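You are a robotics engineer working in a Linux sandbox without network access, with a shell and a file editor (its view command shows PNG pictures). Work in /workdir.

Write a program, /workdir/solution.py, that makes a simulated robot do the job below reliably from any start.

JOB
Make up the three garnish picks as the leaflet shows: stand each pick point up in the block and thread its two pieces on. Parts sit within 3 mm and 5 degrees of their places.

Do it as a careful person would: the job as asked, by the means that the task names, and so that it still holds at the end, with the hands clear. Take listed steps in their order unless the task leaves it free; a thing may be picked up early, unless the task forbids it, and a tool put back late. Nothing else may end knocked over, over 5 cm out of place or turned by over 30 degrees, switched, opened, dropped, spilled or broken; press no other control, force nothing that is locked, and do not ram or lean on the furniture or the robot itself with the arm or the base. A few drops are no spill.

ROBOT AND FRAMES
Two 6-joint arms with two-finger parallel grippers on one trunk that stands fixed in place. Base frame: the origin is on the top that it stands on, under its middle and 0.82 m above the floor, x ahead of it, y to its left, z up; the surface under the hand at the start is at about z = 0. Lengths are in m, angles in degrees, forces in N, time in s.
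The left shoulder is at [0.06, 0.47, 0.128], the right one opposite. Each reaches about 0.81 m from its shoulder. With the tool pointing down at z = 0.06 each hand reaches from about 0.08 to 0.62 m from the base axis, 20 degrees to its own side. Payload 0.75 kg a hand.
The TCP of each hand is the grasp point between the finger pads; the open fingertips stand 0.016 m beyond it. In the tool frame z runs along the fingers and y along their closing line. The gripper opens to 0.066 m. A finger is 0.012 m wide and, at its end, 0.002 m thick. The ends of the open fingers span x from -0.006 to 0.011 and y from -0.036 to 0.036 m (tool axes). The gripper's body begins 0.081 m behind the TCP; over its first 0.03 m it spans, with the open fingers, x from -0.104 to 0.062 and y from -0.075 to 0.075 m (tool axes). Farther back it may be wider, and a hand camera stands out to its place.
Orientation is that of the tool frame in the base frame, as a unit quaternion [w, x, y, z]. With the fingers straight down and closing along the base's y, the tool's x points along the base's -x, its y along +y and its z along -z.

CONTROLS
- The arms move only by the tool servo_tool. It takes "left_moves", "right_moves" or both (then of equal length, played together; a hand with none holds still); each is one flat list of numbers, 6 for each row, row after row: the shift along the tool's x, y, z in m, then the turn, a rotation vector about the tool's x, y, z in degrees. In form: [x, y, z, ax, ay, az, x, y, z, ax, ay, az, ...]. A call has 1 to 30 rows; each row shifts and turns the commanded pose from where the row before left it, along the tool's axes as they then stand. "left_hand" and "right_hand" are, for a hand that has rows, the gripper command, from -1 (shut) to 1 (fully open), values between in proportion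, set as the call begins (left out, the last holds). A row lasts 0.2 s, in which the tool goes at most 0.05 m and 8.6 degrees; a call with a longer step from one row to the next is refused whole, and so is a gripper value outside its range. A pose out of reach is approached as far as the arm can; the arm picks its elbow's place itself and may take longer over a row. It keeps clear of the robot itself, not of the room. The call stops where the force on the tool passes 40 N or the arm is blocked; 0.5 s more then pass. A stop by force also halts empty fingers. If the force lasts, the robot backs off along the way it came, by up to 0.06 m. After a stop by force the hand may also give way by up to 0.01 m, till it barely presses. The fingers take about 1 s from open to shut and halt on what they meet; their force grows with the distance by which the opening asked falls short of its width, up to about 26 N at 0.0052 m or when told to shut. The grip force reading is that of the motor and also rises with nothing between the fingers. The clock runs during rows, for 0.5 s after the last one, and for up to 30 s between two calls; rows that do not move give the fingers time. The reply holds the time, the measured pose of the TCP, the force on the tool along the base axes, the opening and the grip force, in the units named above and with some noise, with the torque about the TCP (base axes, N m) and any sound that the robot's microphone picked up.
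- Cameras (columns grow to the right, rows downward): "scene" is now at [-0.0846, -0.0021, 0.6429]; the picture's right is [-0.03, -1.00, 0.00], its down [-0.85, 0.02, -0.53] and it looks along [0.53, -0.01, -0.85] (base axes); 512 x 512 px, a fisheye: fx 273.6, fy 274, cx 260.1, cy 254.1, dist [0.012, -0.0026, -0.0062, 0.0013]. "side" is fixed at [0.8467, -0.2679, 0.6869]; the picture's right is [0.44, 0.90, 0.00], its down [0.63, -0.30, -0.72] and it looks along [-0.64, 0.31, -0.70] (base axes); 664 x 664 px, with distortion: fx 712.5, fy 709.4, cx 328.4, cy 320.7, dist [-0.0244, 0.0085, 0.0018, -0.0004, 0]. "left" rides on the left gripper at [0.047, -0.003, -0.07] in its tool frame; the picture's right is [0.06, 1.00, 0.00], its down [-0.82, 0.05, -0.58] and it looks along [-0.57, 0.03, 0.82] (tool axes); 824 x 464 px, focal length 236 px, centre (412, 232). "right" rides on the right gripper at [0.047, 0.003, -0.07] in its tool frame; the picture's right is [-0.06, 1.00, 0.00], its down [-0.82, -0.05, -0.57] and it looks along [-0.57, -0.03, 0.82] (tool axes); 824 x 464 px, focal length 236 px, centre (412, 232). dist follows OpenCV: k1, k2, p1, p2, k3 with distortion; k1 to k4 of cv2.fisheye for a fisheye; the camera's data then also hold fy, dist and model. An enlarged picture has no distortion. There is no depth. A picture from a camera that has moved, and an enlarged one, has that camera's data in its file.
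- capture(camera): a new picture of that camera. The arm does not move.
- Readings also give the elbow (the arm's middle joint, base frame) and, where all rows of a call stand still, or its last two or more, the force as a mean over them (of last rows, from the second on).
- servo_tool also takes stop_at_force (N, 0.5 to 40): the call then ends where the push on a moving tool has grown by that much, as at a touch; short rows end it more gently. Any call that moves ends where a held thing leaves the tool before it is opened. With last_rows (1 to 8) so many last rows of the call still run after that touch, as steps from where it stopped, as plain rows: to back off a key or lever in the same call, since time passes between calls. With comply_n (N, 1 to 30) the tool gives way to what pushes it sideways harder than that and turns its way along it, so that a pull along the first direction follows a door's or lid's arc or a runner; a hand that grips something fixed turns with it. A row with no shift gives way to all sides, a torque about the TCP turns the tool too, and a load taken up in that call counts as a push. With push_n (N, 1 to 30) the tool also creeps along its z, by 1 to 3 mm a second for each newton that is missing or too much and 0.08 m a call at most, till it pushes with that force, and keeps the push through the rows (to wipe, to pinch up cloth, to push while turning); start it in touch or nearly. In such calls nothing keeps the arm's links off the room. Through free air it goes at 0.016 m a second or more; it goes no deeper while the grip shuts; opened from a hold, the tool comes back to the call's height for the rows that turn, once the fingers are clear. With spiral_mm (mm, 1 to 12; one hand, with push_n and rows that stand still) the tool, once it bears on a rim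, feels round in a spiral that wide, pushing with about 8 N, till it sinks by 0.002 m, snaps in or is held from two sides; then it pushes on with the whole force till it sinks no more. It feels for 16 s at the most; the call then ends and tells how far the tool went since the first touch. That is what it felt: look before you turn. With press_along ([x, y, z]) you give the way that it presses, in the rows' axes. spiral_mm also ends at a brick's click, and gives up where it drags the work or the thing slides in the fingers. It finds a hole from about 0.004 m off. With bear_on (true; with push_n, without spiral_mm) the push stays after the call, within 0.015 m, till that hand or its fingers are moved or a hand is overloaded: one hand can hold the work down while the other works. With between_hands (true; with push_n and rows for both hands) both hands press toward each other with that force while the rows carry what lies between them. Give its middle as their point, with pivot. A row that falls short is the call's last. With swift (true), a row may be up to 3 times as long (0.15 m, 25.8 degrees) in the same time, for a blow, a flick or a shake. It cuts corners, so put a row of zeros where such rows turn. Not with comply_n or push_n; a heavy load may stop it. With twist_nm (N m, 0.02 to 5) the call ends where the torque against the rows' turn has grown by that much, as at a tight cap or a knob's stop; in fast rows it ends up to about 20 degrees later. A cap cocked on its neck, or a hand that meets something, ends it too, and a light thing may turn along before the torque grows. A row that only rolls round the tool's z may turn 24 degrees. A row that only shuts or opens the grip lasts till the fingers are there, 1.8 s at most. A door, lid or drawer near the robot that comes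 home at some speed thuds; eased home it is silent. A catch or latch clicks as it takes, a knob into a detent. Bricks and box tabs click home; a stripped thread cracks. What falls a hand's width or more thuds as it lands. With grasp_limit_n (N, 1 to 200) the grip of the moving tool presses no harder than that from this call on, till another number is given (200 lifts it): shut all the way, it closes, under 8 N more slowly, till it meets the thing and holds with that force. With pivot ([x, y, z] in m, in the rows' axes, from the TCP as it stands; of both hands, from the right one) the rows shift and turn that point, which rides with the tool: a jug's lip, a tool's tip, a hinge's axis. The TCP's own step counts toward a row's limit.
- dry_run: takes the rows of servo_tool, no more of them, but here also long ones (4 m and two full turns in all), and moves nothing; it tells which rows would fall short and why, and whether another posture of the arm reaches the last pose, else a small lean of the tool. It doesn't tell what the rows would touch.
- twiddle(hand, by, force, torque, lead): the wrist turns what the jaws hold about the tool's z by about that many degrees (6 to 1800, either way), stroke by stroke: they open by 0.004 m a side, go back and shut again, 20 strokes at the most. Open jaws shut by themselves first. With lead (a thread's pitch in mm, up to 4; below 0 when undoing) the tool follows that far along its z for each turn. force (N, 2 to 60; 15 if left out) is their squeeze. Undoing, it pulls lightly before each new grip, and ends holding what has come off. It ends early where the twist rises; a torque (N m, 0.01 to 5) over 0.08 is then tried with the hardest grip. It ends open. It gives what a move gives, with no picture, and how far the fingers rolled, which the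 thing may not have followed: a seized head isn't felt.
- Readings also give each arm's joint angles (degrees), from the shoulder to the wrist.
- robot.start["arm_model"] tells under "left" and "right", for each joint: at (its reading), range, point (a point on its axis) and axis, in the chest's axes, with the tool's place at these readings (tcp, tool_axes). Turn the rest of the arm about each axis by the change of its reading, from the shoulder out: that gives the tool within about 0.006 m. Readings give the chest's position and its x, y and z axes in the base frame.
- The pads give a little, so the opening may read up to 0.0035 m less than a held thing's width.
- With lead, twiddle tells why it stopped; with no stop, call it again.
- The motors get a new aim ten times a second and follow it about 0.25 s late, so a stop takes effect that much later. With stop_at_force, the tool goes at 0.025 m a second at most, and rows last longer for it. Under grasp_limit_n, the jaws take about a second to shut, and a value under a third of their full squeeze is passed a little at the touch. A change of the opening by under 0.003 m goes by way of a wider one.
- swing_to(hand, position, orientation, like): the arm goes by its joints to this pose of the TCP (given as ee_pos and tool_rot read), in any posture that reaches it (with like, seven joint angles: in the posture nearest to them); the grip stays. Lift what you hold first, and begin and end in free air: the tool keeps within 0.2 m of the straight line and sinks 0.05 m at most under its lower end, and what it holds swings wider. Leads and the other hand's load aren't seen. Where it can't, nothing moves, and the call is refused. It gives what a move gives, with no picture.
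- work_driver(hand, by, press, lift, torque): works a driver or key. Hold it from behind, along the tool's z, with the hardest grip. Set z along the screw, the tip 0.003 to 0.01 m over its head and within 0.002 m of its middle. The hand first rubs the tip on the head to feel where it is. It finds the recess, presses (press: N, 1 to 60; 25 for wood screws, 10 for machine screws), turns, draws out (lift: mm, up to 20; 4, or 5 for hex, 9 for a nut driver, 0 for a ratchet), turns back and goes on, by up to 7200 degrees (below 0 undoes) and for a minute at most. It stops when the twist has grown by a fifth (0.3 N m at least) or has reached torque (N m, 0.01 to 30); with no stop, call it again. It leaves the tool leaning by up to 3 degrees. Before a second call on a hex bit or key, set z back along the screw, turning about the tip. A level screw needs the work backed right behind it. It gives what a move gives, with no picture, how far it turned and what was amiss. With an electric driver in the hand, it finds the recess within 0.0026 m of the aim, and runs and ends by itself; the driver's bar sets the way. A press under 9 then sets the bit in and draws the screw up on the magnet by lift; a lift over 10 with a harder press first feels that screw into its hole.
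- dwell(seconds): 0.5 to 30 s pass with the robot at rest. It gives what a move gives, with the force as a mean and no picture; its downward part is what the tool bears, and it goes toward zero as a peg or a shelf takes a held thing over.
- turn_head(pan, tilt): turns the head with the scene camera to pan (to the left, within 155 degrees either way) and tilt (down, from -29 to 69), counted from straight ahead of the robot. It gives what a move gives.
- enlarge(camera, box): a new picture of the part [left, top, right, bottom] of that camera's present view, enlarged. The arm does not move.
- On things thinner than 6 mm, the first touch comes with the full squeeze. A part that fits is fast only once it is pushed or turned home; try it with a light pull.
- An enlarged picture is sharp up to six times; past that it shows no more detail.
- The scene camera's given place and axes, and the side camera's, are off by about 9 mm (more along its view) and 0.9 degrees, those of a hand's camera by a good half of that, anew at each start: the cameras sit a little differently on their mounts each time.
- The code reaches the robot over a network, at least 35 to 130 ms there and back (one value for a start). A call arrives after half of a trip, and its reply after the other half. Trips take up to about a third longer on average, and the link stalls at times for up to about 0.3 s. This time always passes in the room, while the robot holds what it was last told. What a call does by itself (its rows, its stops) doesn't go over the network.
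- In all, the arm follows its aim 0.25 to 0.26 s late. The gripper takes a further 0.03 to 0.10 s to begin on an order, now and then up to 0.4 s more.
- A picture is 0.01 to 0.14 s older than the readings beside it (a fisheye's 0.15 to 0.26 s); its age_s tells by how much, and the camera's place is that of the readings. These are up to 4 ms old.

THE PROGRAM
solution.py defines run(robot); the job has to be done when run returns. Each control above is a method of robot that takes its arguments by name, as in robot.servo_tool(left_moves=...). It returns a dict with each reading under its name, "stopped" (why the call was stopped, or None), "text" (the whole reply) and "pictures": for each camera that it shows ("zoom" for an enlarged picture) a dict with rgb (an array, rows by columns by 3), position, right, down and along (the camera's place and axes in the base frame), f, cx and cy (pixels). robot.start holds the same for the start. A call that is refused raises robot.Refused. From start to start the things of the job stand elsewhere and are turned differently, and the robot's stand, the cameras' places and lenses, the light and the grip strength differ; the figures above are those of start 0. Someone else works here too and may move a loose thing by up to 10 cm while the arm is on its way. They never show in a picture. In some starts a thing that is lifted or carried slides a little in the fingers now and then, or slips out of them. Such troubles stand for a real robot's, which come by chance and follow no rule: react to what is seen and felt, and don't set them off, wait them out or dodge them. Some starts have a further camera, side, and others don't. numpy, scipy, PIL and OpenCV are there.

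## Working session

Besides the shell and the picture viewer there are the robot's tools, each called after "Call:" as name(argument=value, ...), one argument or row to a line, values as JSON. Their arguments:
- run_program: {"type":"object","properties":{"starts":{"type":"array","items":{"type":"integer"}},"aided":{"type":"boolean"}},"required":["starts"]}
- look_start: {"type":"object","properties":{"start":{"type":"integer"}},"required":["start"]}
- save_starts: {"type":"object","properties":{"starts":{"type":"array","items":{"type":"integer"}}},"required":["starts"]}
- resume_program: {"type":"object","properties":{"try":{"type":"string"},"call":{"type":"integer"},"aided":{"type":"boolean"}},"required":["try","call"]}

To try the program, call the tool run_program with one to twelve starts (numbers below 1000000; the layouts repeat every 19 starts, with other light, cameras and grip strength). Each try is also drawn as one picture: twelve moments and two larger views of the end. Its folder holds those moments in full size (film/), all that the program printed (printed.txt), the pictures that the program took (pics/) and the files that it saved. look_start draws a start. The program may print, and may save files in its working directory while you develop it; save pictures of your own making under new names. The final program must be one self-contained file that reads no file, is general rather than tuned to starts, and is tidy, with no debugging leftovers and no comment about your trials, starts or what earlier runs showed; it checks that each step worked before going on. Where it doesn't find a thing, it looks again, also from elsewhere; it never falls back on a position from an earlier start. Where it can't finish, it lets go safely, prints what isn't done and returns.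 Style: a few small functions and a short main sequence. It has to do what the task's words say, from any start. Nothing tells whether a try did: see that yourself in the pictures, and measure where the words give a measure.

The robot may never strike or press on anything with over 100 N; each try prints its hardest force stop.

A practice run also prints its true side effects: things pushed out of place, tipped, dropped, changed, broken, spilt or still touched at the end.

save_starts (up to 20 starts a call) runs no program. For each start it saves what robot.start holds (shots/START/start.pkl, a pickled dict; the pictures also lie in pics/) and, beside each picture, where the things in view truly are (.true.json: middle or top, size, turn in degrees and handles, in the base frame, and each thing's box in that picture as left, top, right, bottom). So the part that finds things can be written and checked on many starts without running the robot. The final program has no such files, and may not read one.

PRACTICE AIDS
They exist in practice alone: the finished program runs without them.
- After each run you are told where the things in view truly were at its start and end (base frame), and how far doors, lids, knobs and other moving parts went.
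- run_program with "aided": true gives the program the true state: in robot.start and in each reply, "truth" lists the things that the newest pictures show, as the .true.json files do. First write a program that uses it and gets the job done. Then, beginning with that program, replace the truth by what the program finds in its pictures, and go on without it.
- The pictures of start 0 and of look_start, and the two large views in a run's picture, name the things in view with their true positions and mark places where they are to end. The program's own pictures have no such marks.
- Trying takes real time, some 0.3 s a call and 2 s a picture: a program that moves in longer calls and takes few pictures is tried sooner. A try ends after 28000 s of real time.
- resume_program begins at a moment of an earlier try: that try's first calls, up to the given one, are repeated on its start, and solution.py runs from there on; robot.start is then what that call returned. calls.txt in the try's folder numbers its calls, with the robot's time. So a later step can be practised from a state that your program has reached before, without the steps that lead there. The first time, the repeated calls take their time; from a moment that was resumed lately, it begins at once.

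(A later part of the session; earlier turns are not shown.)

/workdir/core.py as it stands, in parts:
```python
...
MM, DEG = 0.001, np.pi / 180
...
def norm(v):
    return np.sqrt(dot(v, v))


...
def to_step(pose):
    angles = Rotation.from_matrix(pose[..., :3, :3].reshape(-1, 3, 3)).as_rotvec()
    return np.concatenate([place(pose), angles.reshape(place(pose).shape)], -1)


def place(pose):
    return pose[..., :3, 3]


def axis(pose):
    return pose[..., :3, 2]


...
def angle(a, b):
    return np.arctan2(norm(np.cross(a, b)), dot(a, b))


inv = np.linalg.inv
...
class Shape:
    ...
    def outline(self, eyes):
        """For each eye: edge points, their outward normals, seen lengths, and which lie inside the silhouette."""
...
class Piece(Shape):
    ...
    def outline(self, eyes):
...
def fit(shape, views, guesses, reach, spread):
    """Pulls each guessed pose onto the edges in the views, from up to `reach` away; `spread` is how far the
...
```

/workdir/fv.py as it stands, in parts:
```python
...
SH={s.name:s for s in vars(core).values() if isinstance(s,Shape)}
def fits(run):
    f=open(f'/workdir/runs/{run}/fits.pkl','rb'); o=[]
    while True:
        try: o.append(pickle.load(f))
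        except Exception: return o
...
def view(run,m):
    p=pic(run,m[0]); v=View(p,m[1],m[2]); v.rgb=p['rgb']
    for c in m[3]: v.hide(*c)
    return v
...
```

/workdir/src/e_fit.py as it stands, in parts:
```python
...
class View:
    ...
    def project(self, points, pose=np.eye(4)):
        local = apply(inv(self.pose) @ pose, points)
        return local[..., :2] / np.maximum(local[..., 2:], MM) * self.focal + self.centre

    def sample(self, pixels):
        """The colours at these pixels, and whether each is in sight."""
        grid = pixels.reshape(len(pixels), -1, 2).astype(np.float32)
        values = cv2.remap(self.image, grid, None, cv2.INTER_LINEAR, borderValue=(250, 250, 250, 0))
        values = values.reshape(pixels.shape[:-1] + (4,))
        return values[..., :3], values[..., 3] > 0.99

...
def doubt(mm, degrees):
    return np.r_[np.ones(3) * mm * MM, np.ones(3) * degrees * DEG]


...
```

```bash
cd /workdir && cat src/j_skill.py hdr.py dev.py build.py sub.py
```

```text
# ---- Skills ----

def travel(arm, table, joints):
    """Swings the arm to these joint angles in an arc just high enough to clear everything."""
    along, obstacles = np.linspace(0, 1, 60)[:, None], table.obstacles()
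    line = arm.joints + (joints - arm.joints) * (1 - np.cos(np.pi * along)) / 2
    arcs = np.array([[0, -lift, fold, 0, 0, 0] for lift in (0, 4, 8, 14, 22, 32) for fold in (0, -15, 15)]) * DEG
    paths = line + np.sin(np.pi * along) * arcs[:, None]
    costs = crowding(arm.pose_at(paths), arm.opening, obstacles, 30 * MM, arm.load).mean(1) + 0.05 * norm(arcs)
    costs += 10 * np.abs(paths - paths.clip(*JOINT_RANGE)).mean(1).max(1)
    arm.follow(paths[costs.argmin()])


def park(arm, table):
    if norm(arm.joints - PARKED) > 5 * DEG:
        arm.set_aim(arm.aim)
        travel(arm, table, PARKED)


def learn_arm(arm, table):
    """Calibrates an arm by looking at the block from postures that differ as much as can be."""
    park(arm, table)
    arm.find_mount()
    table.survey()
    block, mount, options = table.block, arm.mount, outlooks(arm, table, place(table.block))
    tour, sightings = [options[0]], []
    while len(tour) < 9:
        tour.append(options[norm((options[:, None] - tour) * [2, 2, 1.5, 1, 1.5, 0.4]).min(1).argmax()])
    while tour:
        travel(arm, table, tour.pop(0))
        view = arm.look(apply(block, BLOCK_TOP))
        with suppress(Setback):
            sightings.append((arm.joints, inv(view.pose) @ table.find(BLOCK, [view])))
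            misfits = arm.calibrate(sightings, block, mount)
        tour.sort(key=lambda joints: np.abs(joints - arm.joints).max())
    park(arm, table)
    moved = table.find(BLOCK, [table.look(apply(block, BLOCK_TOP))]) - block
    if len(sightings) < 6 or np.sort(misfits)[-2] > 6 or norm(place(moved)) > 2 * MM:
        raise Setback(f'the {arm.side} arm could not be calibrated')


def search(arms, table):
    """Looks from the hands for parts that the head does not see."""
    behind_block = place(table.block) * [1.2, 1.2, 0]
    for point in [behind_block] + [np.array([x, y, 0]) for y in (0, 0.3, -0.3) for x in (0.45, 0.15)]:
        arm = arms[int(point[1] < 0)]
        for joints in outlooks(arm, table, point)[:1] if table.missing() else []:
            travel(arm, table, joints)
            table.seek([arm.look()], arm.look)
            park(arm, table)


def in_hand(arm):
    """Measures how the load sits in the fingers."""
    shape, pose = arm.load
    if arm.opening < width(arm.load) - 6 * MM:
        arm.load = None
        raise Setback(f'the {shape.name} is not in the hand')
    seen = sight(arm.look, Thing(shape, arm.pose @ pose), doubt(2, 6))[0]
    arm.load = Thing(shape, inv(arm.pose) @ seen.pose)


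def fetch(table, move):
    """Looks at a part from above, takes hold of it and lifts it."""
    arm = move.arm
    arm.open_to(0.04)
    travel(arm, table, arm.joints_for(shift(HOVER) @ move.grasp))
    table.forget(move.thing)
    seen, view = sight(arm.look, move.thing, ROUGH)
    thing = table.rested(seen, view) if norm(middle(table.rested(seen, view)) - middle(seen)) < 6 * MM else seen
    grasp = np.concatenate(grasps(thing))
    grasp = grasp[norm(to_step(inv(move.grasp) @ grasp)[:, 3:]).argmin()]
    load = Thing(thing.shape, inv(grasp) @ thing.pose)
    if best_goal(arm, load, move.goal, table.obstacles())[0] > move.cost + 0.3:
        table.loose.append(thing)
        raise Setback(f'the {thing.shape.name} lies otherwise than it seemed')
    arm.open_to(width(load) + GAPE)
    arm.glide(shift(HOVER / 2) @ grasp)
    arm.settle(shift(HOVER / 2) @ grasp, 2 * MM)
    try:
        arm.glide(shift(1.5 * MM * Z) @ grasp, 0.2)
        arm.settle(grasp, 0.8 * MM)
        arm.open_to(0, grasp_limit_n=200 if thing.shape is PICK else 7)
        arm.load = load
    finally:
        arm.glide(shift(HOVER) @ grasp)
    in_hand(arm)


def carry(arm, table, goal):
    """Brings the load over its goal. Gives the tool's pose at the goal."""
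    cost, pose = best_goal(arm, arm.load, goal, table.obstacles())
    if cost > 2 * DOABLE:
        raise Setback(f'the {arm.load.shape.name} cannot be placed as it is held')
    travel(arm, table, arm.joints_for(shift(goal.rise) @ pose))
    return pose


def nearest(arm, goal):
    """The tool pose at the goal that takes the least turning from here."""
    poses = goal.poses @ inv(arm.load.pose)
    return poses[norm(to_step(inv(arm.pose) @ poses)[:, 3:]).argmin()]


def let_go(arm):
    opening, arm.load = width(arm.load) + GAPE, None
    arm.open_to(opening)


def stand(arm, pick, socket):
    """Feels the held pick into its socket."""
    pose = shift((SOCKET_DEPTH - MM) * axis(pick)) @ nearest(arm, goal_at(pick, socket, 0))
    arm.glide(shift(4 * MM * axis(pick)) @ pose)
    arm.settle(pose, 0.8 * MM, place(arm.load.pose))
    with suppress(Setback):
        arm.send([arm.aim] * 2, push_n=3, spiral_mm=5, press_along=(-axis(arm.load.pose)).tolist())
    if dot(place(pose - arm.pose), axis(pick)) < 11 * MM:
        raise Setback('the pick did not go into its socket')


def thread(arm, pick, socket, level):
    """Lines the held piece up with the pick's point and slides it down."""
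    goal = goal_at(pick, socket, level)
    pose = nearest(arm, goal)
    gap = 32 * MM - arm.load.shape.half
    arm.glide(shift(goal.rise - (gap - 7 * MM) * axis(pick)) @ pose)
    arm.settle(shift(goal.rise - (gap - 3 * MM) * axis(pick)) @ pose, MM, place(arm.load.pose))
    arm.glide(shift(goal.rise - (gap + 12 * MM) * axis(pick)) @ pose, 0.1)
    before = arm.load
    in_hand(arm)
    if norm(place(before.pose - arm.load.pose)) > 4 * MM:
        raise Setback(f'the {before.shape.name} did not go onto the point')
    arm.glide(pose, 0.15)


def mount(arm, table, socket):
    """Puts the load in its place at a socket and checks that it stays there."""
    level, shape = table.done[socket], arm.load.shape
    goal = goal_at(table.block @ seat(socket, 0), socket, level)
    carry(arm, table, goal)
    in_hand(arm)
    above, block = arm.pose, table.find(BLOCK, [arm.look(apply(table.block, BLOCK_TOP))])
    if norm(place(block - table.block)) > 6 * MM:
        raise Setback('the block has moved')
    pick = block @ seat(socket, 0)
    try:
        if level == 0:
            stand(arm, pick, socket)
        else:
            thread(arm, sight(arm.look, Thing(PICK, pick), doubt(0.3, 1))[0].pose, socket, level)
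        let_go(arm)
        seen = sight(arm.look, Thing(shape, block @ seat(socket, level)), doubt(1, 3))[0]
    finally:
        arm.glide(above, 0.3)
    table.done[socket] += 1


def lay_down(arm, table, goal):
    pose = carry(arm, table, goal)
    arm.glide(shift(4 * MM * Z) @ pose, 0.2)
    with suppress(Setback):
        arm.settle(shift(MM * Z) @ pose, MM)
    let_go(arm)
    arm.glide(shift(goal.rise) @ pose)


# ---- The job ----

def advance(arms, table):
    """Brings the next part to its place, or else to where it can be taken better."""
    try:
        table.survey()
        search(arms, table)
        socket, move = next_move(arms, table)
        detour = relay(arms, table, socket, move)
        fetch(table, detour or move)
        if detour:
            lay_down(detour.arm, table, detour.goal)
        else:
            mount(move.arm, table, socket)
    finally:
        for arm in arms:
            if arm.load:
                lay_down(arm, table, Goal(rests(table, arm.load.shape), HOVER))
            park(arm, table)


def persist(action, *arguments, tries=6):
    for _ in range(tries - 1):
        with suppress(Setback):
            return action(*arguments)
    return action(*arguments)
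import sys; sys.path.insert(0,'/workdir')
import dev, core; from dev import P,st,d,truth
dev.install()
from core import *
import pickle,time
dev.after(Arm,'calibrate',lambda r,a,*k: len(r)>7 and P('cal',r,d(a.shoulder,a.base),a.offsets/DEG))
dev.after(Arm,'settle',lambda r,a,p,*k: P('settle',(place(a.pose)-place(p))*1e3,d(p,a.pose)[3:]))
dev.after(Arm,'glide',lambda r,a,p,*k: P('glide',(place(a.pose)-place(p))*1e3,d(p,a.pose)[3:]))
dev.after(core,'next_move',lambda r,*a: P('NEXT',r[0],r[1].arm.side,r[1].thing.shape.name,'%.2f'%r[1].cost,place(r[1].thing.pose),None if r[1].grasp is None else round(np.arcsin(-r[1].grasp[2,0])/DEG)))
dev.after(core,'relay',lambda r,*a: r and P('RELAY',r.arm.side,'%.2f'%r.cost))
def full(robot,arms=None,table=None):
    if arms is None:
        arms=[Arm(robot,h) for h in ('left','right')]
        for a in arms: a.swing_to(PARKED)
        table=persist(Table,robot)
        for a in arms: persist(learn_arm,a,table)
    while min(table.done)<3:
        dev.save(table.done,arms,table); persist(advance,arms,table,tries=2)
    P('cpu',time.process_time())
"""dev instrumentation: logs fits, pictures, truth"""
import os
os.environ.setdefault('OPENBLAS_NUM_THREADS','1')
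import core, pickle, time, sys, traceback, numpy as np, cv2
cv2.setNumThreads(1)
np.set_printoptions(precision=2, suppress=True, linewidth=250)
class S: pass
st = S(); st.n = 0; st.clock = 0; st.truth = {}; st.f = None; st.pic = 0; st.last = None
def P(*a):
    if st.f is None: st.f = open('log.txt', 'w')
    print('[%d %.0f]' % (st.n, st.clock), *a, file=st.f, flush=True)
class Robot:
    def __init__(s, r): s.r = r; s.start = r.start; s.Refused = r.Refused; os.makedirs('my', exist_ok=True)
    def __getattr__(s, name):
        def call(**k):
            r = getattr(s.r, name)(**k); st.n += 1; st.clock = r.get('clock', st.clock)
            if 'truth' in r: st.truth = r['truth']
            if 'left_ee_pos' in r or 'right_ee_pos' in r: st.last = r
            if r.get('stopped'): P('STOPPED', name, r['stopped'])
            for key in r:
                if 'sound' in key or 'hear' in key: P('SOUND', key, r[key])
            for p in (r.get('pictures') or {}).values():
                p['id'] = st.n; cv2.imwrite('my/%d.png' % st.n, p['rgb'][..., ::-1], [cv2.IMWRITE_PNG_COMPRESSION, 1])
                pickle.dump({k: v for k, v in p.items() if k != 'rgb'}, open('my/%d.pkl' % st.n, 'wb'))
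            return r
        return call
def d(a, b): return core.to_step(core.inv(a) @ b) / core.doubt(1, 1)
def truth(name, near=None):
    t = [t for t in st.truth if name in t['name'] and not (name == 'pick' and 'block' in t['name'])]
    if near is not None: t = sorted(t, key=lambda t: np.linalg.norm(t['centre'] - near))[:1]
    return [(x['centre'], x.get('yaw'), x.get('tilt')) for x in t]
def install(quiet=('survey','learn_arm','__init__')):
    vi, vh, ft = core.View.__init__, core.View.hide, core.fit; out = open('fits.pkl', 'wb'); cnt = [0]
    def init(s, p, pose, cast): vi(s, p, pose, cast); s.meta = (p.get('id'), pose, cast, [])
    def hide(s, c, pose): vh(s, c, pose); s.meta[3].append((c, pose))
    def fit(shape, views, guesses, *a, **k):
        r = ft(shape, views, guesses, *a, **k); fr = sys._getframe(1); who = fr.f_code.co_name + '<' + fr.f_back.f_code.co_name
        pickle.dump((shape.name, who, [v.meta for v in views], guesses, a, k, r), out); out.flush()
        if not any(q in who for q in quiet): P('  fit#%d' % cnt[0], who, shape.name, '%.2f' % r[1], d(guesses[0], r[0]))
        cnt[0] += 1
        return r
    core.View.__init__, core.View.hide, core.fit = init, hide, fit
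    si = core.Setback.__init__
    def sinit(s, *a): si(s, *a); P('SETBACK', *a)
    core.Setback.__init__ = sinit
def after(obj, name, f):
    g = getattr(obj, name)
    def w(*a, **k):
        r = g(*a, **k); f(r, *a, **k); return r
    setattr(obj, name, w)
# checkpoints
import copyreg
def _shape(n): return [s for s in vars(core).values() if isinstance(s, core.Shape) and s.name == n][0]
def _rob(): return st.robot
for c in (core.Shape, core.Piece): copyreg.pickle(c, lambda s: (_shape, (s.name,)))
copyreg.pickle(Robot, lambda r: (_rob, ()))
def save(tag, *obj): pickle.dump((st.n, st.truth, obj), open('ck_%d.pkl' % st.n, 'wb')); P('CHECKPOINT', tag)
def restore(robot, path):
    st.robot = robot; st.n, st.truth, obj = pickle.load(open('/workdir/runs/' + path, 'rb')); return obj
def startno(): return int(os.getcwd().split('start')[-1].split('_')[0])
def side(robot, point, size=110, cam=None):
    """zoom of the side camera about a point"""
    try:
        if not hasattr(st, 'side'): st.side = robot.capture(camera='side')['pictures']['side']
    except robot.Refused: st.side = None
    if st.side is None: return
    l = core.apply(core.inv(core.camera_pose(st.side)), point[None])[0]; u = l[:2] / l[2] * st.side['f'] + [st.side['cx'], st.side['cy']]
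    u = np.clip(u, size / 2, 664 - size / 2)
    robot.enlarge(camera='side', box=[int(x) for x in (*(u - size / 2), *(u + size / 2))]); P('side pic', st.n)
import glob
src=''.join(open(f).read() for f in sorted(glob.glob('/workdir/src/*.py')))
open('/workdir/core.py','w').write(src); print(len(src.splitlines()),'lines')
def sub(f,a,b):
    import glob
    f=glob.glob('/workdir/src/'+f+'*')[0] if '.' not in f else f
    s=open(f).read(); assert s.count(a)==1,(f,a,s.count(a)); open(f,'w').write(s.replace(a,b))
```

View /workdir/start0/pics/000_side.png

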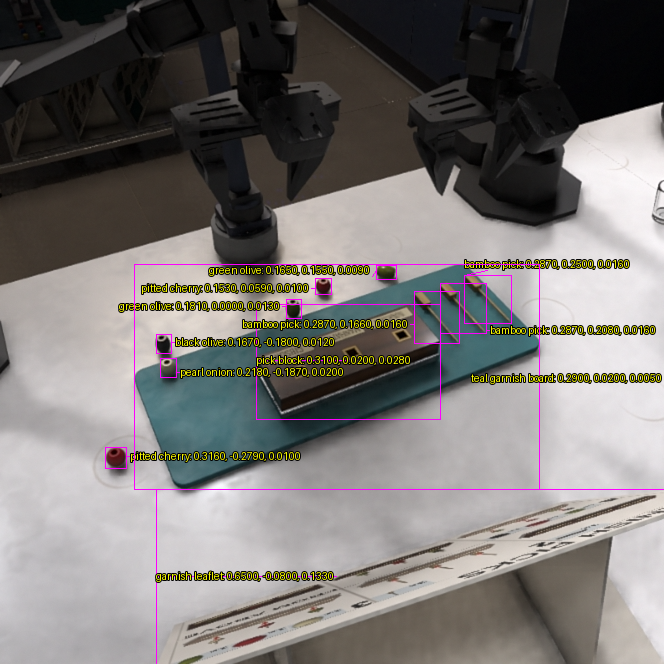

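```bash
cd /workdir && cat bench1.py t10.py fv.py pv.py offl.py t12.py; ls runs; du -sh runs; df -h . | tail -1
```

```text
from fv import *
def tview():
    for s in (3,6,17,21):
        V=pickle.load(open(f'runs/006_start{s}/views.pkl','rb')); yield s,[V['tile%d'%i] for i in range(6)],V['scene'],V['truth']
    for r in sorted(glob.glob('runs/01[1-9]_start*')):
        r=r[5:]
        try: tr=pickle.load(open(f'runs/{r}/state.pkl','rb'))[2]
        except Exception: continue
        yield r,[pic(r,i) for i in range(14,20)],pic(r,7),tr
ims=[];lab=[]
for s,tiles,sc,tr in tview():
    c=colour_cast(sc); vs=[View(p,camera_pose(sc),c) for p in tiles]; t=Table.__new__(Table); t.known={}; t0=time.time()
    B=t.find(BOARD,vs); K=t.find(BLOCK,vs); print(s,c,'block over board %.1f'%(place(inv(B)@K)[2]*1e3),axis(inv(B)@K)[:2]/DEG,'%.1fs'%(time.time()-t0))
    for sh,n in ((PICK,3),(GREEN,2),(BLACK,1),(CHERRY,2),(ONION,1)):
        o=[]
        for g in islice(spot(sh,vs),n+3):
            pose,q=fit(sh,vs,scatter(g,doubt(2,1.5),16) if sh is PICK else g@all_axes(24),4*MM,doubt(2,3 if sh is PICK else 20))
            mid=place(pose@shift(.052*Z*(sh is PICK))); ok=any(norm(mid-x['centre'])<.035 for x in tr if sh.name in x['name'] and 'block' not in x['name'])
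            o.append('%.2f%s'%(q,'*' if ok else 'L' if mid[0]>.46 else ''))
            if ok and sh in(BLACK,ONION):
                k=np.argmin([norm(v.project(mid[None])[0]-256) for v in vs]); ims.append(draw(tiles[k]['rgb'],vs[k],sh,pose,120)); lab.append('%.2f'%q)
        print('  ',sh.name,*o,end=';')
    print()
sheet(ims,'v/m.png',12,labels=lab)
from fv import *
R=pickle.load(open('v/R.pkl','rb')); N={'green olive':GREEN,'black olive':BLACK,'pitted cherry':CHERRY,'pearl onion':ONION}
VV={s:pickle.load(open(f'runs/006_start{s}/views.pkl','rb')) for s in (3,6,17,21)}
ims=[];lab=[];errs=[]
for s,k,t,T,q in R:
    V=VV[s]; i=V['truth'].index(t); sh=N[t['name']]
    if k[-2:]=='_1': continue
    c=colour_cast(V['scene'] if k[0]=='s' else V[V['hand%d'%i]+'_park']); v=View(V[k],camera_pose(V[k]),c)
    T,q=fit(sh,[v],shift(place(T))@all_axes(60),4*MM,doubt(6,20))
    ims.append(draw(V[k]['rgb'],v,sh,T,200)); lab.append('%d %s %.2f t%d/%d'%(s,k,q,angle(axis(T),Z)/DEG,t['tilt']))
sheet(ims,'v/m.png',8,labels=lab)
"""fv.py RUN [-r] [-sSIZE] fit#...  (RUN:fit also): draw fits; -r refit with current core"""
from dv import *
import core; from core import *
SH={s.name:s for s in vars(core).values() if isinstance(s,Shape)}
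def fits(run):
    f=open(f'/workdir/runs/{run}/fits.pkl','rb'); o=[]
    while True:
        try: o.append(pickle.load(f))
        except Exception: return o
def pic(run,i):
    p=pickle.load(open(f'/workdir/runs/{run}/my/{i}.pkl','rb')); p['rgb']=cv2.imread(f'/workdir/runs/{run}/my/{i}.png')[...,::-1].copy(); return p
def view(run,m):
    p=pic(run,m[0]); v=View(p,m[1],m[2]); v.rgb=p['rgb']
    for c in m[3]: v.hide(*c)
    return v
if __name__=='__main__':
    ims=[];lab=[];size=400;re=False;full=False
    for a in sys.argv[1:]:
        if a=='-r': re=True; continue
        if a=='-f': full=True; continue
        if a[:2]=='-s': size=int(a[2:]); continue
        if 'start' in a: run=a; F=fits(run); continue
        name,who,metas,g,ar,k,r=F[int(a)]; vs=[view(run,m) for m in metas]; sh=SH[name]
        if re: r2=fit(sh,vs,g,*ar,**k); print(a,r[1],r2[1],to_step(inv(r[0])@r2[0])/doubt(1,1)); r=r2
        for v in vs:
            if v.sample(v.project(sh.points,r[0])[None])[1].mean()<.25 and len(vs)>3: continue
            im=draw(v.rgb,v,sh,r[0],None if full else size)
            if full: im=cv2.resize(im,None,fx=size/im.shape[1],fy=size/im.shape[1],interpolation=cv2.INTER_AREA)
            ims.append(im); lab.append('%s#%s %s %.2f'%(run[9:],a,who.split('<')[-1],r[1]))
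    sheet(ims,'v/m.png',min(len(ims),1650//size),labels=lab)
"""pv.py RUN n... : montage of program pictures"""
from dv import *
ims=[];lab=[];H=400
for a in sys.argv[1:]:
    if 'start' in a: run=a; continue
    if a[:2]=='-s': H=int(a[2:]); continue
    i=cv2.imread(f'/workdir/runs/{run}/my/{a}.png')[...,::-1]; ims.append(cv2.resize(i,None,fx=H/i.shape[0],fy=H/i.shape[0],interpolation=cv2.INTER_AREA)); lab.append(run[9:]+':'+a)
sheet(ims,'v/m.png',min(len(ims),max(1,1650//max(i.shape[1] for i in ims))),labels=lab)
from fv import *
N={'green olive':GREEN,'black olive':BLACK,'pitted cherry':CHERRY,'pearl onion':ONION}
class R: pass
def setup(s):
    r=R(); r.start=pickle.load(open(f'shots/{s}/start.pkl','rb')); arms=[Arm(r,h) for h in('left','right')]
    T={}
    for f in glob.glob(f'shots/{s}/pics/*.true.json'):
        j=json.load(open(f)); j=j if isinstance(j,list) else j.get('things',j)
        for x in j: T[x['name'],tuple(x['centre'])]=x
    t=Table.__new__(Table); t.known={}; t.loose=[]; t.done=[0,0,0]
    for x in T.values():
        n=x['name']; p=shift(x['centre'])@turn(Z,x.get('yaw',0)*DEG)
        if n=='pick block': t.known[BLOCK]=turn(Y,0)@shift(x['centre'])@turn(Y,-x['tilt']*DEG*np.sign(.29-x['centre'][0]))@turn(Z,x['yaw']*DEG)@shift(.0186*Z)
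        elif 'board' in n: t.known[BOARD]=p@shift(-.005*Z)
        elif 'leaflet' in n: t.known[LEAFLET]=p@shift([0,-.105,-.093])
        elif n=='bamboo pick': t.loose.append(Thing(PICK,p@turn(Z,np.pi/2)@LYING))
        elif n in N: t.loose.append(Thing(N[n],p@turn(X,x['tilt']*DEG)))
    t.known[GLASS]=shift([.245,t.known[BOARD][1,3]-.51,.092])
    return arms,t
if __name__=='__main__':
  for s in map(int,sys.argv[1:]):
    arms,t=setup(s); o=[]; t0=time.time()
    while min(t.done)<3:
        try: k,m=next_move(arms,t)
        except ValueError: o.append('missing'); break
        if m.cost>.7 and m.grasp is not None:
            ob=t.obstacles(m.thing); L=Thing(m.thing.shape,inv(m.grasp)@m.thing.pose); c,g=best_goal(m.arm,L,m.goal,ob)
            print('   ',m.thing.shape.name,place(m.thing.pose),'grasp',m.arm.joints_for(m.grasp)/DEG,[(i,round(float(crowding(m.grasp,width(L)+.012,[b])),2)) for i,b in enumerate(ob) if crowding(m.grasp,width(L)+.012,[b])>.05],'goal %.2f'%c,m.arm.joints_for(g)/DEG,[(i,round(float(crowding(g,width(L)+.01,[b])),2)) for i,b in enumerate(ob) if crowding(g,width(L)+.01,[b])>.05])
        o.append('%d%s%.2f/%s'%(k,m.arm.side[0],m.cost,'-' if m.grasp is None else '%d'%round(np.arcsin(-m.grasp[2,0])/DEG))); t.forget(m.thing); t.done[k]+=1
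    print(s,*o,'%.0fs'%(time.time()-t0),flush=True)
from fv import *
import dimfit as D
for k in dir(core):
    if not k.startswith('_'): setattr(D,k,getattr(core,k))
run='017_start0'; F=fits(run)
def make(x,arg):
    w,r,h,L,s,c=x
    rows, tip = box(w, w, h, r, 5), L * Z
    for side in (X, -X):
        rows += crease(h * Z, tip - c * Z, side, -side, 20, s)
        rows += crease(tip - c * Z, tip, side, -side, 5, np.linspace(1.25, 0.45, 5))
        rows += crease(tip - side, tip + side, np.cross(Z, side), np.cross(Z, side), 1)
    return Shape('pick',rows,[(3.2, 6), (-0.12, 0.28), (-0.6, -0.1)],.08,inner=.3)
vs=[(view(run,F[i][2][0]),0) for i in range(46,61)]
g=[[F[49][-1][0],vs,doubt(5,3)]]
x=D.dimfit(make,[6,1,26,106,1.5,9],g); print(to_step(inv(F[46][3][0])@g[0][0])/doubt(1,1))
sh=make(x,0)
for v,_ in vs:
    T,q=fit(sh,[v],scatter(g[0][0],doubt(2,2),40),3*MM,doubt(3,3)); print('%.2f'%q,to_step(inv(g[0][0])@T)/doubt(1,1))
002_start4
003_start4
004_start0
004_start7
005_start0
006_start17
006_start21
006_start3
006_start6
007_start3
008_start3
009_start3
010_start0
010_start3
011_start0
011_start1
011_start12
011_start2
012_start0
012_start1
012_start12
012_start2
013_start0
013_start3
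014_start0
015_start0
016_start0
017_start0
018_start0
018_start3
1.2G	runs
/dev/vda        252G  2.8G   79G   4% /
```

```bash
cd /workdir && python build.py && time python bench1.py 2>&1 | cut -c1-330 | tail -30
```

```text
1031 lines
3 [0.96 1.   1.  ] block over board 45.5 [0.21 0.87] 2.7s
   pick 0.84* 0.78* 0.80* 0.55* 0.79* 0.55*;   green olive 0.72* 0.61* 0.63L 0.26L 0.30L;   black olive 0.52* 0.66L 0.63L 0.28L;   cherry 0.71* 0.71* 0.22L 0.40L 0.28L;   onion 0.49* 0.42 0.38 0.33L;
6 [1.03 1.   0.97] block over board 44.7 [0.14 1.01] 2.8s
   pick 0.72* 0.74* 0.70* 0.65* 0.45* 0.66*;   green olive 0.53* 0.57* 0.53L 0.32L 0.31L;   black olive 0.49* 0.55L 0.58L 0.21L;   cherry 0.56* 0.45* 0.35L 0.24L 0.35L;   onion 0.45* 0.41 0.38 0.48;
17 [1.04 1.   0.97] block over board 46.6 [ 0.01 -0.02] 2.8s
   pick 0.75* 0.64* 0.74* 0.64* 0.60* 0.50*;   green olive 0.59* 0.60* 0.25L 0.58L 0.32L;   black olive 0.45* 0.67L 0.64L 0.29L;   cherry 0.59* 0.49* 0.26L 0.35L 0.28L;   onion 0.47* 0.38 0.41 0.40;
21 [1.04 1.   0.98] block over board 46.7 [ 0. -0.] 2.6s
   pick 0.77* 0.77* 0.75* 0.54 0.53 0.78*;   green olive 0.51* 0.70* 0.29L 0.30L 0.33L;   black olive 0.33* 0.24L 0.29L 0.31;   cherry 0.80* 0.62* 0.26L 0.26L 0.26L;   onion 0.54* 0.42 0.40 0.41;
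011_start0 [1.05 1.   1.  ] block over board 46.5 [ 0.05 -0.02] 2.6s
   pick 0.77* 0.75* 0.74* 0.50 0.50 0.50;   green olive 0.59* 0.72* 0.36L 0.29L 0.32L;   black olive 0.57* 0.29L 0.30L 0.29;   cherry 0.61* 0.58* 0.29L 0.27L 0.28L;   onion 0.68* 0.43 0.31L 0.41;
011_start1 [1.02 1.   1.03] block over board 41.7 [-0.74  8.56] 2.7s
   pick 0.79* 0.77* 0.78* 0.73* 0.54* 0.69*;   green olive 0.64* 0.56* 0.57L 0.25L 0.28L;   black olive 0.41* 0.65L 0.30L 0.32L;   cherry 0.55* 0.55* 0.23L 0.26L 0.29L;   onion 0.47* 0.38 0.42 0.39;
011_start12 [1.02 1.   0.98] block over board 37.0 [0.13 0.02] 2.7s
   pick 0.79* 0.81* 0.82* 0.81* 0.54 0.55;   green olive 0.49* 0.70* 0.30L 0.33L 0.29L;   black olive 0.53* 0.26L 0.22L 0.24;   cherry 0.73* 0.54* 0.26L 0.25L 0.25L;   onion 0.66* 0.40 0.42 0.41;
011_start2 [1.05 1.   0.91] block over board 46.7 [0.03 0.08] 2.6s
   pick 0.75* 0.70* 0.73* 0.49 0.48* 0.55*;   green olive 0.68* 0.46* 0.27L 0.24L 0.33L;   black olive 0.45* 0.27L 0.25 0.13;   cherry 0.73* 0.50* 0.25L 0.43L 0.27L;   onion 0.48* 0.40 0.38 0.40;
012_start0 [1.05 1.   1.  ] block over board 46.6 [ 0.02 -0.11] 2.6s
   pick 0.75* 0.73* 0.77* 0.54 0.50 0.49;   green olive 0.64* 0.72* 0.30L 0.30L 0.30L;   black olive 0.58* 0.38L 0.28L 0.25;   cherry 0.61* 0.61* 0.28L 0.26L 0.29L;   onion 0.66* 0.41 0.31L 0.29L;
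012_start1 [1.02 1.   1.03] block over board 41.8 [-0.83  8.47] 2.6s
   pick 0.77* 0.77* 0.76* 0.53* 0.54* 0.63*;   green olive 0.66* 0.58* 0.57L 0.25L 0.29L;   black olive 0.40* 0.65L 0.28L 0.29L;   cherry 0.56* 0.56* 0.23L 0.26L 0.29L;   onion 0.46* 0.40 0.40 0.41;
012_start12 [1.02 1.   0.98] block over board 37.9 [ 0.05 -0.07] 2.8s
   pick 0.81* 0.79* 0.82* 0.81* 0.54 0.54;   green olive 0.50* 0.69* 0.30L 0.29L 0.34L;   black olive 0.53* 0.23L 0.26L 0.17;   cherry 0.72* 0.54* 0.24L 0.25L 0.26L;   onion 0.67* 0.37 0.43 0.37;
012_start2 [1.05 1.   0.91] block over board 46.9 [0.03 0.07] 2.7s
   pick 0.77* 0.70* 0.76* 0.47 0.45* 0.68*;   green olive 0.65* 0.44* 0.22L 0.28L 0.33L;   black olive 0.46* 0.28L 0.26 0.13;   cherry 0.73* 0.47* 0.26L 0.42L 0.26L;   onion 0.50* 0.40 0.41 0.39;
real	1m12.727s
user	1m12.731s
sys	0m0.800s
```

```bash
cd /workdir && cat > refit.py <<'E'
"""refit.py RUN [filter]: refit all logged fits with current core and compare"""
from fv import *
run=sys.argv[1]; flt=sys.argv[2:] 
for i,(name,who,metas,g,ar,k,r) in enumerate(fits(run)):
    if name=='fingers' or (flt and not any(f in who+name for f in flt)): continue
    r2=fit(SH[name],[view(run,m) for m in metas],g,*ar,**k)
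    dd=to_step(inv(r[0])@r2[0])/doubt(1,1)
    print(i,who.split('<')[-1][:8],name[:7],'%.2f>%.2f'%(r[1],r2[1]),'d%.1f/%.0f'%(norm(dd[:3]),angle(axis(r[0]),axis(r2[0]))/DEG),end=' | ')
print()
E
python refit.py 018_start3 | cut -c1-7000
```

```text
0 __init__ board 0.74>0.75 d0.0/0 | 2 survey board 0.75>0.76 d0.0/0 | 3 survey block 0.80>0.80 d0.0/0 | 4 survey block 0.80>0.80 d0.0/0 | 5 seek pick 0.64>0.63 d2.7/0 | 6 seek pick 0.67>0.67 d4.2/0 | 7 seek pick 0.67>0.67 d0.3/0 | 8 seek green o 0.60>0.58 d4.5/0 | 9 seek green o 0.44>0.42 d4.2/0 | 10 seek black o 0.51>0.50 d2.0/0 | 11 seek cherry 0.62>0.57 d4.5/1 | 12 seek cherry 0.68>0.64 d0.6/179 | 13 seek onion 0.58>0.57 d1.9/0 | 14 learn_ar block 0.39>0.39 d0.0/0 | 15 learn_ar block 0.71>0.71 d0.0/0 | 16 learn_ar block 0.90>0.90 d0.0/0 | 17 learn_ar block 0.90>0.90 d0.0/0 | 18 learn_ar block 0.91>0.91 d0.0/0 | 19 learn_ar block 0.66>0.66 d0.0/0 | 20 learn_ar block 0.80>0.80 d0.0/0 | 21 learn_ar block 0.68>0.68 d0.0/0 | 22 learn_ar block 0.86>0.87 d0.0/0 | 23 learn_ar block 0.78>0.78 d0.0/0 | 24 learn_ar block 0.80>0.80 d0.0/0 | 26 survey board 0.75>0.76 d0.0/0 | 27 survey block 0.80>0.80 d0.0/0 | 28 survey block 0.80>0.80 d0.0/0 | 29 learn_ar block 0.81>0.81 d0.0/0 | 30 learn_ar block 0.91>0.91 d0.0/0 | 31 learn_ar block 0.67>0.67 d0.0/0 | 32 learn_ar block 0.89>0.89 d0.0/0 | 33 learn_ar block 0.95>0.95 d0.0/0 | 34 learn_ar block 0.94>0.94 d0.0/0 | 35 learn_ar block 0.88>0.88 d0.0/0 | 36 learn_ar block 0.64>0.64 d0.1/0 | 37 learn_ar block 0.84>0.84 d0.0/0 | 38 learn_ar block 0.79>0.79 d0.0/0 | 39 survey board 0.75>0.75 d0.0/0 | 40 survey block 0.81>0.81 d0.0/0 | 41 survey block 0.79>0.79 d0.0/0 | 42 fetch pick 0.59>0.58 d1.4/1 | 43 in_hand pick 0.69>0.69 d0.1/0 | 44 in_hand pick 0.67>0.65 d1.2/0 | 45 mount block 0.92>0.92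 d0.1/0 | 46 mount pick 0.56>0.54 d2.9/2 | 47 survey board 0.75>0.76 d0.0/0 | 48 survey block 0.77>0.77 d0.0/0 | 49 survey block 0.75>0.75 d0.0/0 | 50 fetch pick 0.58>0.59 d0.3/0 | 51 in_hand pick 0.79>0.78 d0.2/0 | 52 in_hand pick 0.66>0.64 d2.6/10 | 53 mount block 0.92>0.92 d0.0/0 | 54 mount pick 0.58>0.56 d0.1/0 | 55 survey board 0.75>0.76 d0.0/0 | 56 survey block 0.73>0.73 d0.0/0 | 57 survey block 0.70>0.70 d0.0/0 | 58 fetch pick 0.66>0.66 d0.2/0 | 59 in_hand pick 0.83>0.81 d0.2/0 | 60 in_hand pick 0.74>0.71 d0.1/1 | 61 mount block 0.87>0.87 d0.0/0 | 62 mount pick 0.56>0.55 d0.8/1 | 63 survey board 0.75>0.76 d0.0/0 | 64 survey block 0.68>0.68 d0.0/0 | 65 survey block 0.66>0.66 d0.0/0 | 66 fetch green o 0.64>0.65 d0.1/0 | 67 in_hand green o 0.65>0.69 d0.1/0 | 68 in_hand green o 0.70>0.71 d0.1/0 | 69 mount block 0.55>0.55 d0.0/0 | 70 mount pick 0.33>0.31 d0.2/0 | 71 in_hand green o 0.60>0.63 d0.1/0 | 72 mount green o 0.62>0.60 d0.5/1 | 73 survey board 0.75>0.76 d0.0/0 | 74 survey block 0.67>0.67 d0.0/0 | 75 survey block 0.66>0.66 d0.0/0 | 76 fetch cherry 0.70>0.71 d0.1/0 | 77 in_hand cherry 0.65>0.67 d0.1/0 | 78 in_hand cherry 0.64>0.64 d0.1/0 | 79 mount block 0.76>0.76 d0.0/0 | 80 mount pick 0.39>0.35 d0.6/0 | 81 in_hand cherry 0.59>0.63 d0.2/0 | 82 mount cherry 0.57>0.52 d0.8/0 | 83 survey board 0.75>0.76 d0.0/0 | 84 survey block 0.66>0.67 d0.0/0 | 85 survey block 0.65>0.65 d0.0/0 | 86 fetch onion 0.63>0.65 d0.0/0 | 87 in_hand onion 0.30>0.37 d0.6/2 | 88 survey board 0.75>0.76 d0.0/0 | 89 survey block 0.66>0.67 d0.1/0 | 90 survey block 0.65>0.65 d0.0/0 | 91 seek onion 0.66>0.65 d1.9/0 | 92 fetch onion 0.70>0.70 d0.0/0 | 93 in_hand onion 0.39>0.46 d0.1/0 | 94 in_hand onion 0.59>0.61 d0.0/0 | 95 mount block 0.64>0.64 d0.0/0 | 96 mount pick 0.42>0.36 d0.6/0 | 97 in_hand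 onion 0.54>0.58 d0.0/0 | 98 mount onion 0.54>0.51 d0.8/1 | 99 survey board 0.75>0.76 d0.0/0 | 100 survey block 0.66>0.66 d0.0/0 | 101 survey block 0.65>0.65 d0.0/0 | 102 fetch black o 0.61>0.65 d0.1/0 | 103 in_hand black o 0.64>0.61 d0.0/0 | 104 in_hand black o 0.58>0.61 d0.1/0 | 105 mount block 0.52>0.54 d0.0/0 | 106 mount pick 0.23>0.20 d0.4/0 | 107 survey board 0.75>0.76 d0.0/0 | 108 survey block 0.66>0.66 d0.0/0 | 109 survey block 0.65>0.65 d0.0/0 | 110 seek black o 0.35>0.39 d1.3/3 | 111 seek black o 0.13>0.10 d2.6/60 | 112 seek black o 0.16>0.15 d2.9/94 | 113 seek black o 0.15>0.15 d10.3/54 | 114 seek black o 0.14>0.18 d7.0/179 | 115 seek black o 0.07>0.13 d1.8/1 | 116 seek black o 0.10>0.10 d5.9/66 | 117 seek black o 0.01>0.01 d2.9/74 | 118 seek black o 0.11>0.12 d3.5/46 | 119 seek black o 0.11>0.11 d4.1/87 | 120 seek black o 0.12>0.10 d9.9/83 | 121 seek black o 0.13>0.13 d7.9/82 | 122 seek black o 0.16>0.14 d4.0/72 | 123 seek black o 0.14>0.14 d0.9/15 | 124 seek black o 0.20>0.08 d8.5/94 | 125 seek black o 0.14>0.12 d5.4/89 | 126 seek black o 0.14>0.15 d9.9/1 | 127 seek black o 0.18>0.11 d8.7/75 | 128 seek black o 0.11>0.13 d3.4/74 | 129 seek black o 0.06>0.09 d7.3/70 | 130 seek black o 0.28>0.12 d4.4/101 | 131 seek black o 0.10>0.06 d2.4/75 | 132 seek black o 0.10>0.25 d3.7/44 | 133 seek black o 0.14>0.07 d8.1/22 | 134 seek black o 0.13>0.11 d4.8/60 | 135 seek black o 0.10>0.06 d5.4/94 | 136 seek black o 0.09>0.08 d8.4/91 | 137 seek black o 0.08>0.16 d15.1/141 | 138 seek black o 0.18>0.13 d3.3/73 | 139 seek black o 0.27>0.21 d4.9/4 | 140 seek black o 0.14>0.16 d4.9/3 | 141 seek black o 0.16>0.22 d12.6/1 | 142 seek black o 0.01>0.06 d6.4/18 | 143 seek black o 0.15>0.19 d3.4/1 | 144 seek black o 0.35>0.41 d4.6/1 | 145 seek black o 0.32>0.24 d9.8/179 | 146 seek black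 o 0.07>0.08 d4.3/98 | 147 seek black o 0.22>0.16 d0.9/2 | 148 seek black o 0.02>0.02 d2.1/91 | 149 seek black o 0.09>0.10 d7.1/68 | 150 seek black o 0.14>0.14 d3.4/92 | 151 seek black o 0.02>0.05 d2.0/109 | 152 seek black o 0.09>0.08 d5.6/80 | 153 seek black o 0.25>0.27 d18.7/174 | 154 seek black o 0.07>0.07 d7.4/80 | 155 seek black o 0.06>0.05 d3.7/87 | 156 seek black o 0.25>0.28 d12.8/173 | 157 seek black o 0.09>0.14 d5.1/99 | 158 seek black o 0.04>0.07 d5.5/87 | 159 seek black o 0.25>0.28 d22.4/8 | 160 seek black o 0.05>0.05 d3.5/91 | 161 seek black o 0.06>0.05 d3.1/87 | 162 seek black o 0.04>0.05 d4.3/79 | 163 seek black o 0.26>0.29 d20.1/174 | 164 seek black o 0.12>0.12 d5.7/107 | 165 seek black o 0.03>0.02 d2.7/81 | 166 seek black o 0.22>0.22 d0.7/82 | 167 seek black o 0.14>0.17 d6.0/107 | 168 seek black o 0.19>0.26 d3.4/3 | 169 seek black o 0.08>0.12 d5.0/70 | 
```

```bash
cd /workdir && python fv.py 018_start3 -r -f -s800 51 52 44 46 2>&1 | tail -4
```

```text
51 0.7922983177167857 0.7839376720064174 [-0.23  0.03  0.06  0.02  0.14  0.45]
52 0.6600624850932784 0.6376621580434536 [-2.52 -0.08  0.73 -0.46  9.89  0.52]
44 0.6702683960516872 0.6518535224667209 [ 1.16  0.15 -0.3   0.12  0.2  -0.92]
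46 0.5576194851959937 0.536277000340129 [-0.13  0.49 -2.83 -1.63  0.01 -1.05]
```

View /workdir/v/m.png

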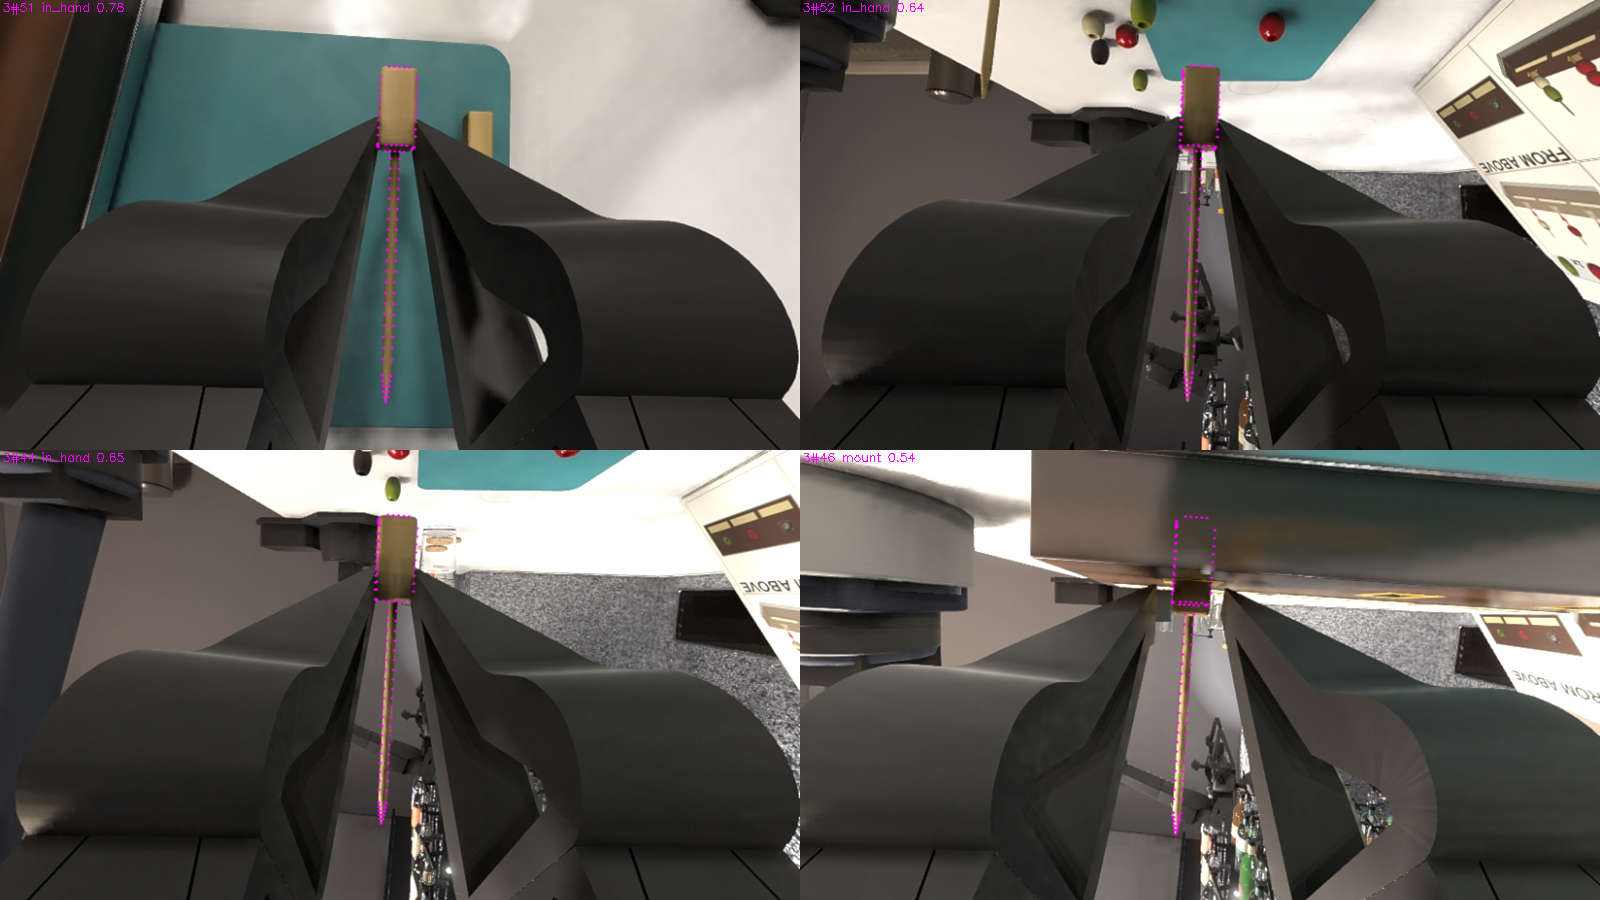

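```bash
cd /workdir && python fv.py 018_start3 -r -s270 110 144 87 93 9 163 159 153 168 132 10 102 >/dev/null 2>&1; cat > col.py <<'E'
from fv import *
run=sys.argv[1]; F=fits(run)
for a in sys.argv[2:]:
    name,who,metas,g,ar,k,r=F[int(a)]; v=view(run,metas[0]); sh=SH[name]; T=fit(sh,[v],g,*ar,**k)[0]
    p,n,l,i=(x[0] for x in sh.outline(place(inv(T)@v.pose)[None])); c,s=v.sample(v.project((p-sh.inset[0]*n)[l>0],T)[None]); c=np.log(c[s])@np.float32([[0, 1, 0], [1, -1, -1], [0, 0, 1]])
    print(a,name,np.percentile(c,[10,50,90],axis=0).T.round(2).tolist())
E
python col.py 018_start3 110 144 10 102 103 87 93 94 9
```

```text
110 black olive [[3.45, 3.74, 4.01], [-0.38, 0.05, 0.17], [0.04, 0.07, 0.09]]
144 black olive [[3.22, 3.6, 4.14], [-0.43, 0.06, 0.23], [0.03, 0.05, 0.09]]
10 black olive [[3.78, 4.0, 4.32], [0.05, 0.09, 0.13], [-0.01, 0.02, 0.06]]
102 black olive [[2.91, 3.51, 4.34], [0.02, 0.17, 0.26], [-0.01, 0.02, 0.09]]
103 black olive [[2.43, 3.05, 4.32], [-0.0, 0.09, 0.2], [-0.06, -0.0, 0.05]]
87 onion [[3.6, 4.11, 5.07], [0.03, 0.07, 0.09], [-0.28, -0.23, -0.19]]
93 onion [[3.61, 4.3, 5.11], [0.02, 0.06, 0.09], [-0.26, -0.22, -0.16]]
94 onion [[4.19, 4.69, 5.1], [0.05, 0.06, 0.08], [-0.25, -0.23, -0.18]]
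9 green olive [[4.7, 4.83, 4.93], [-0.07, -0.05, -0.02], [-0.83, -0.65, -0.42]]
```

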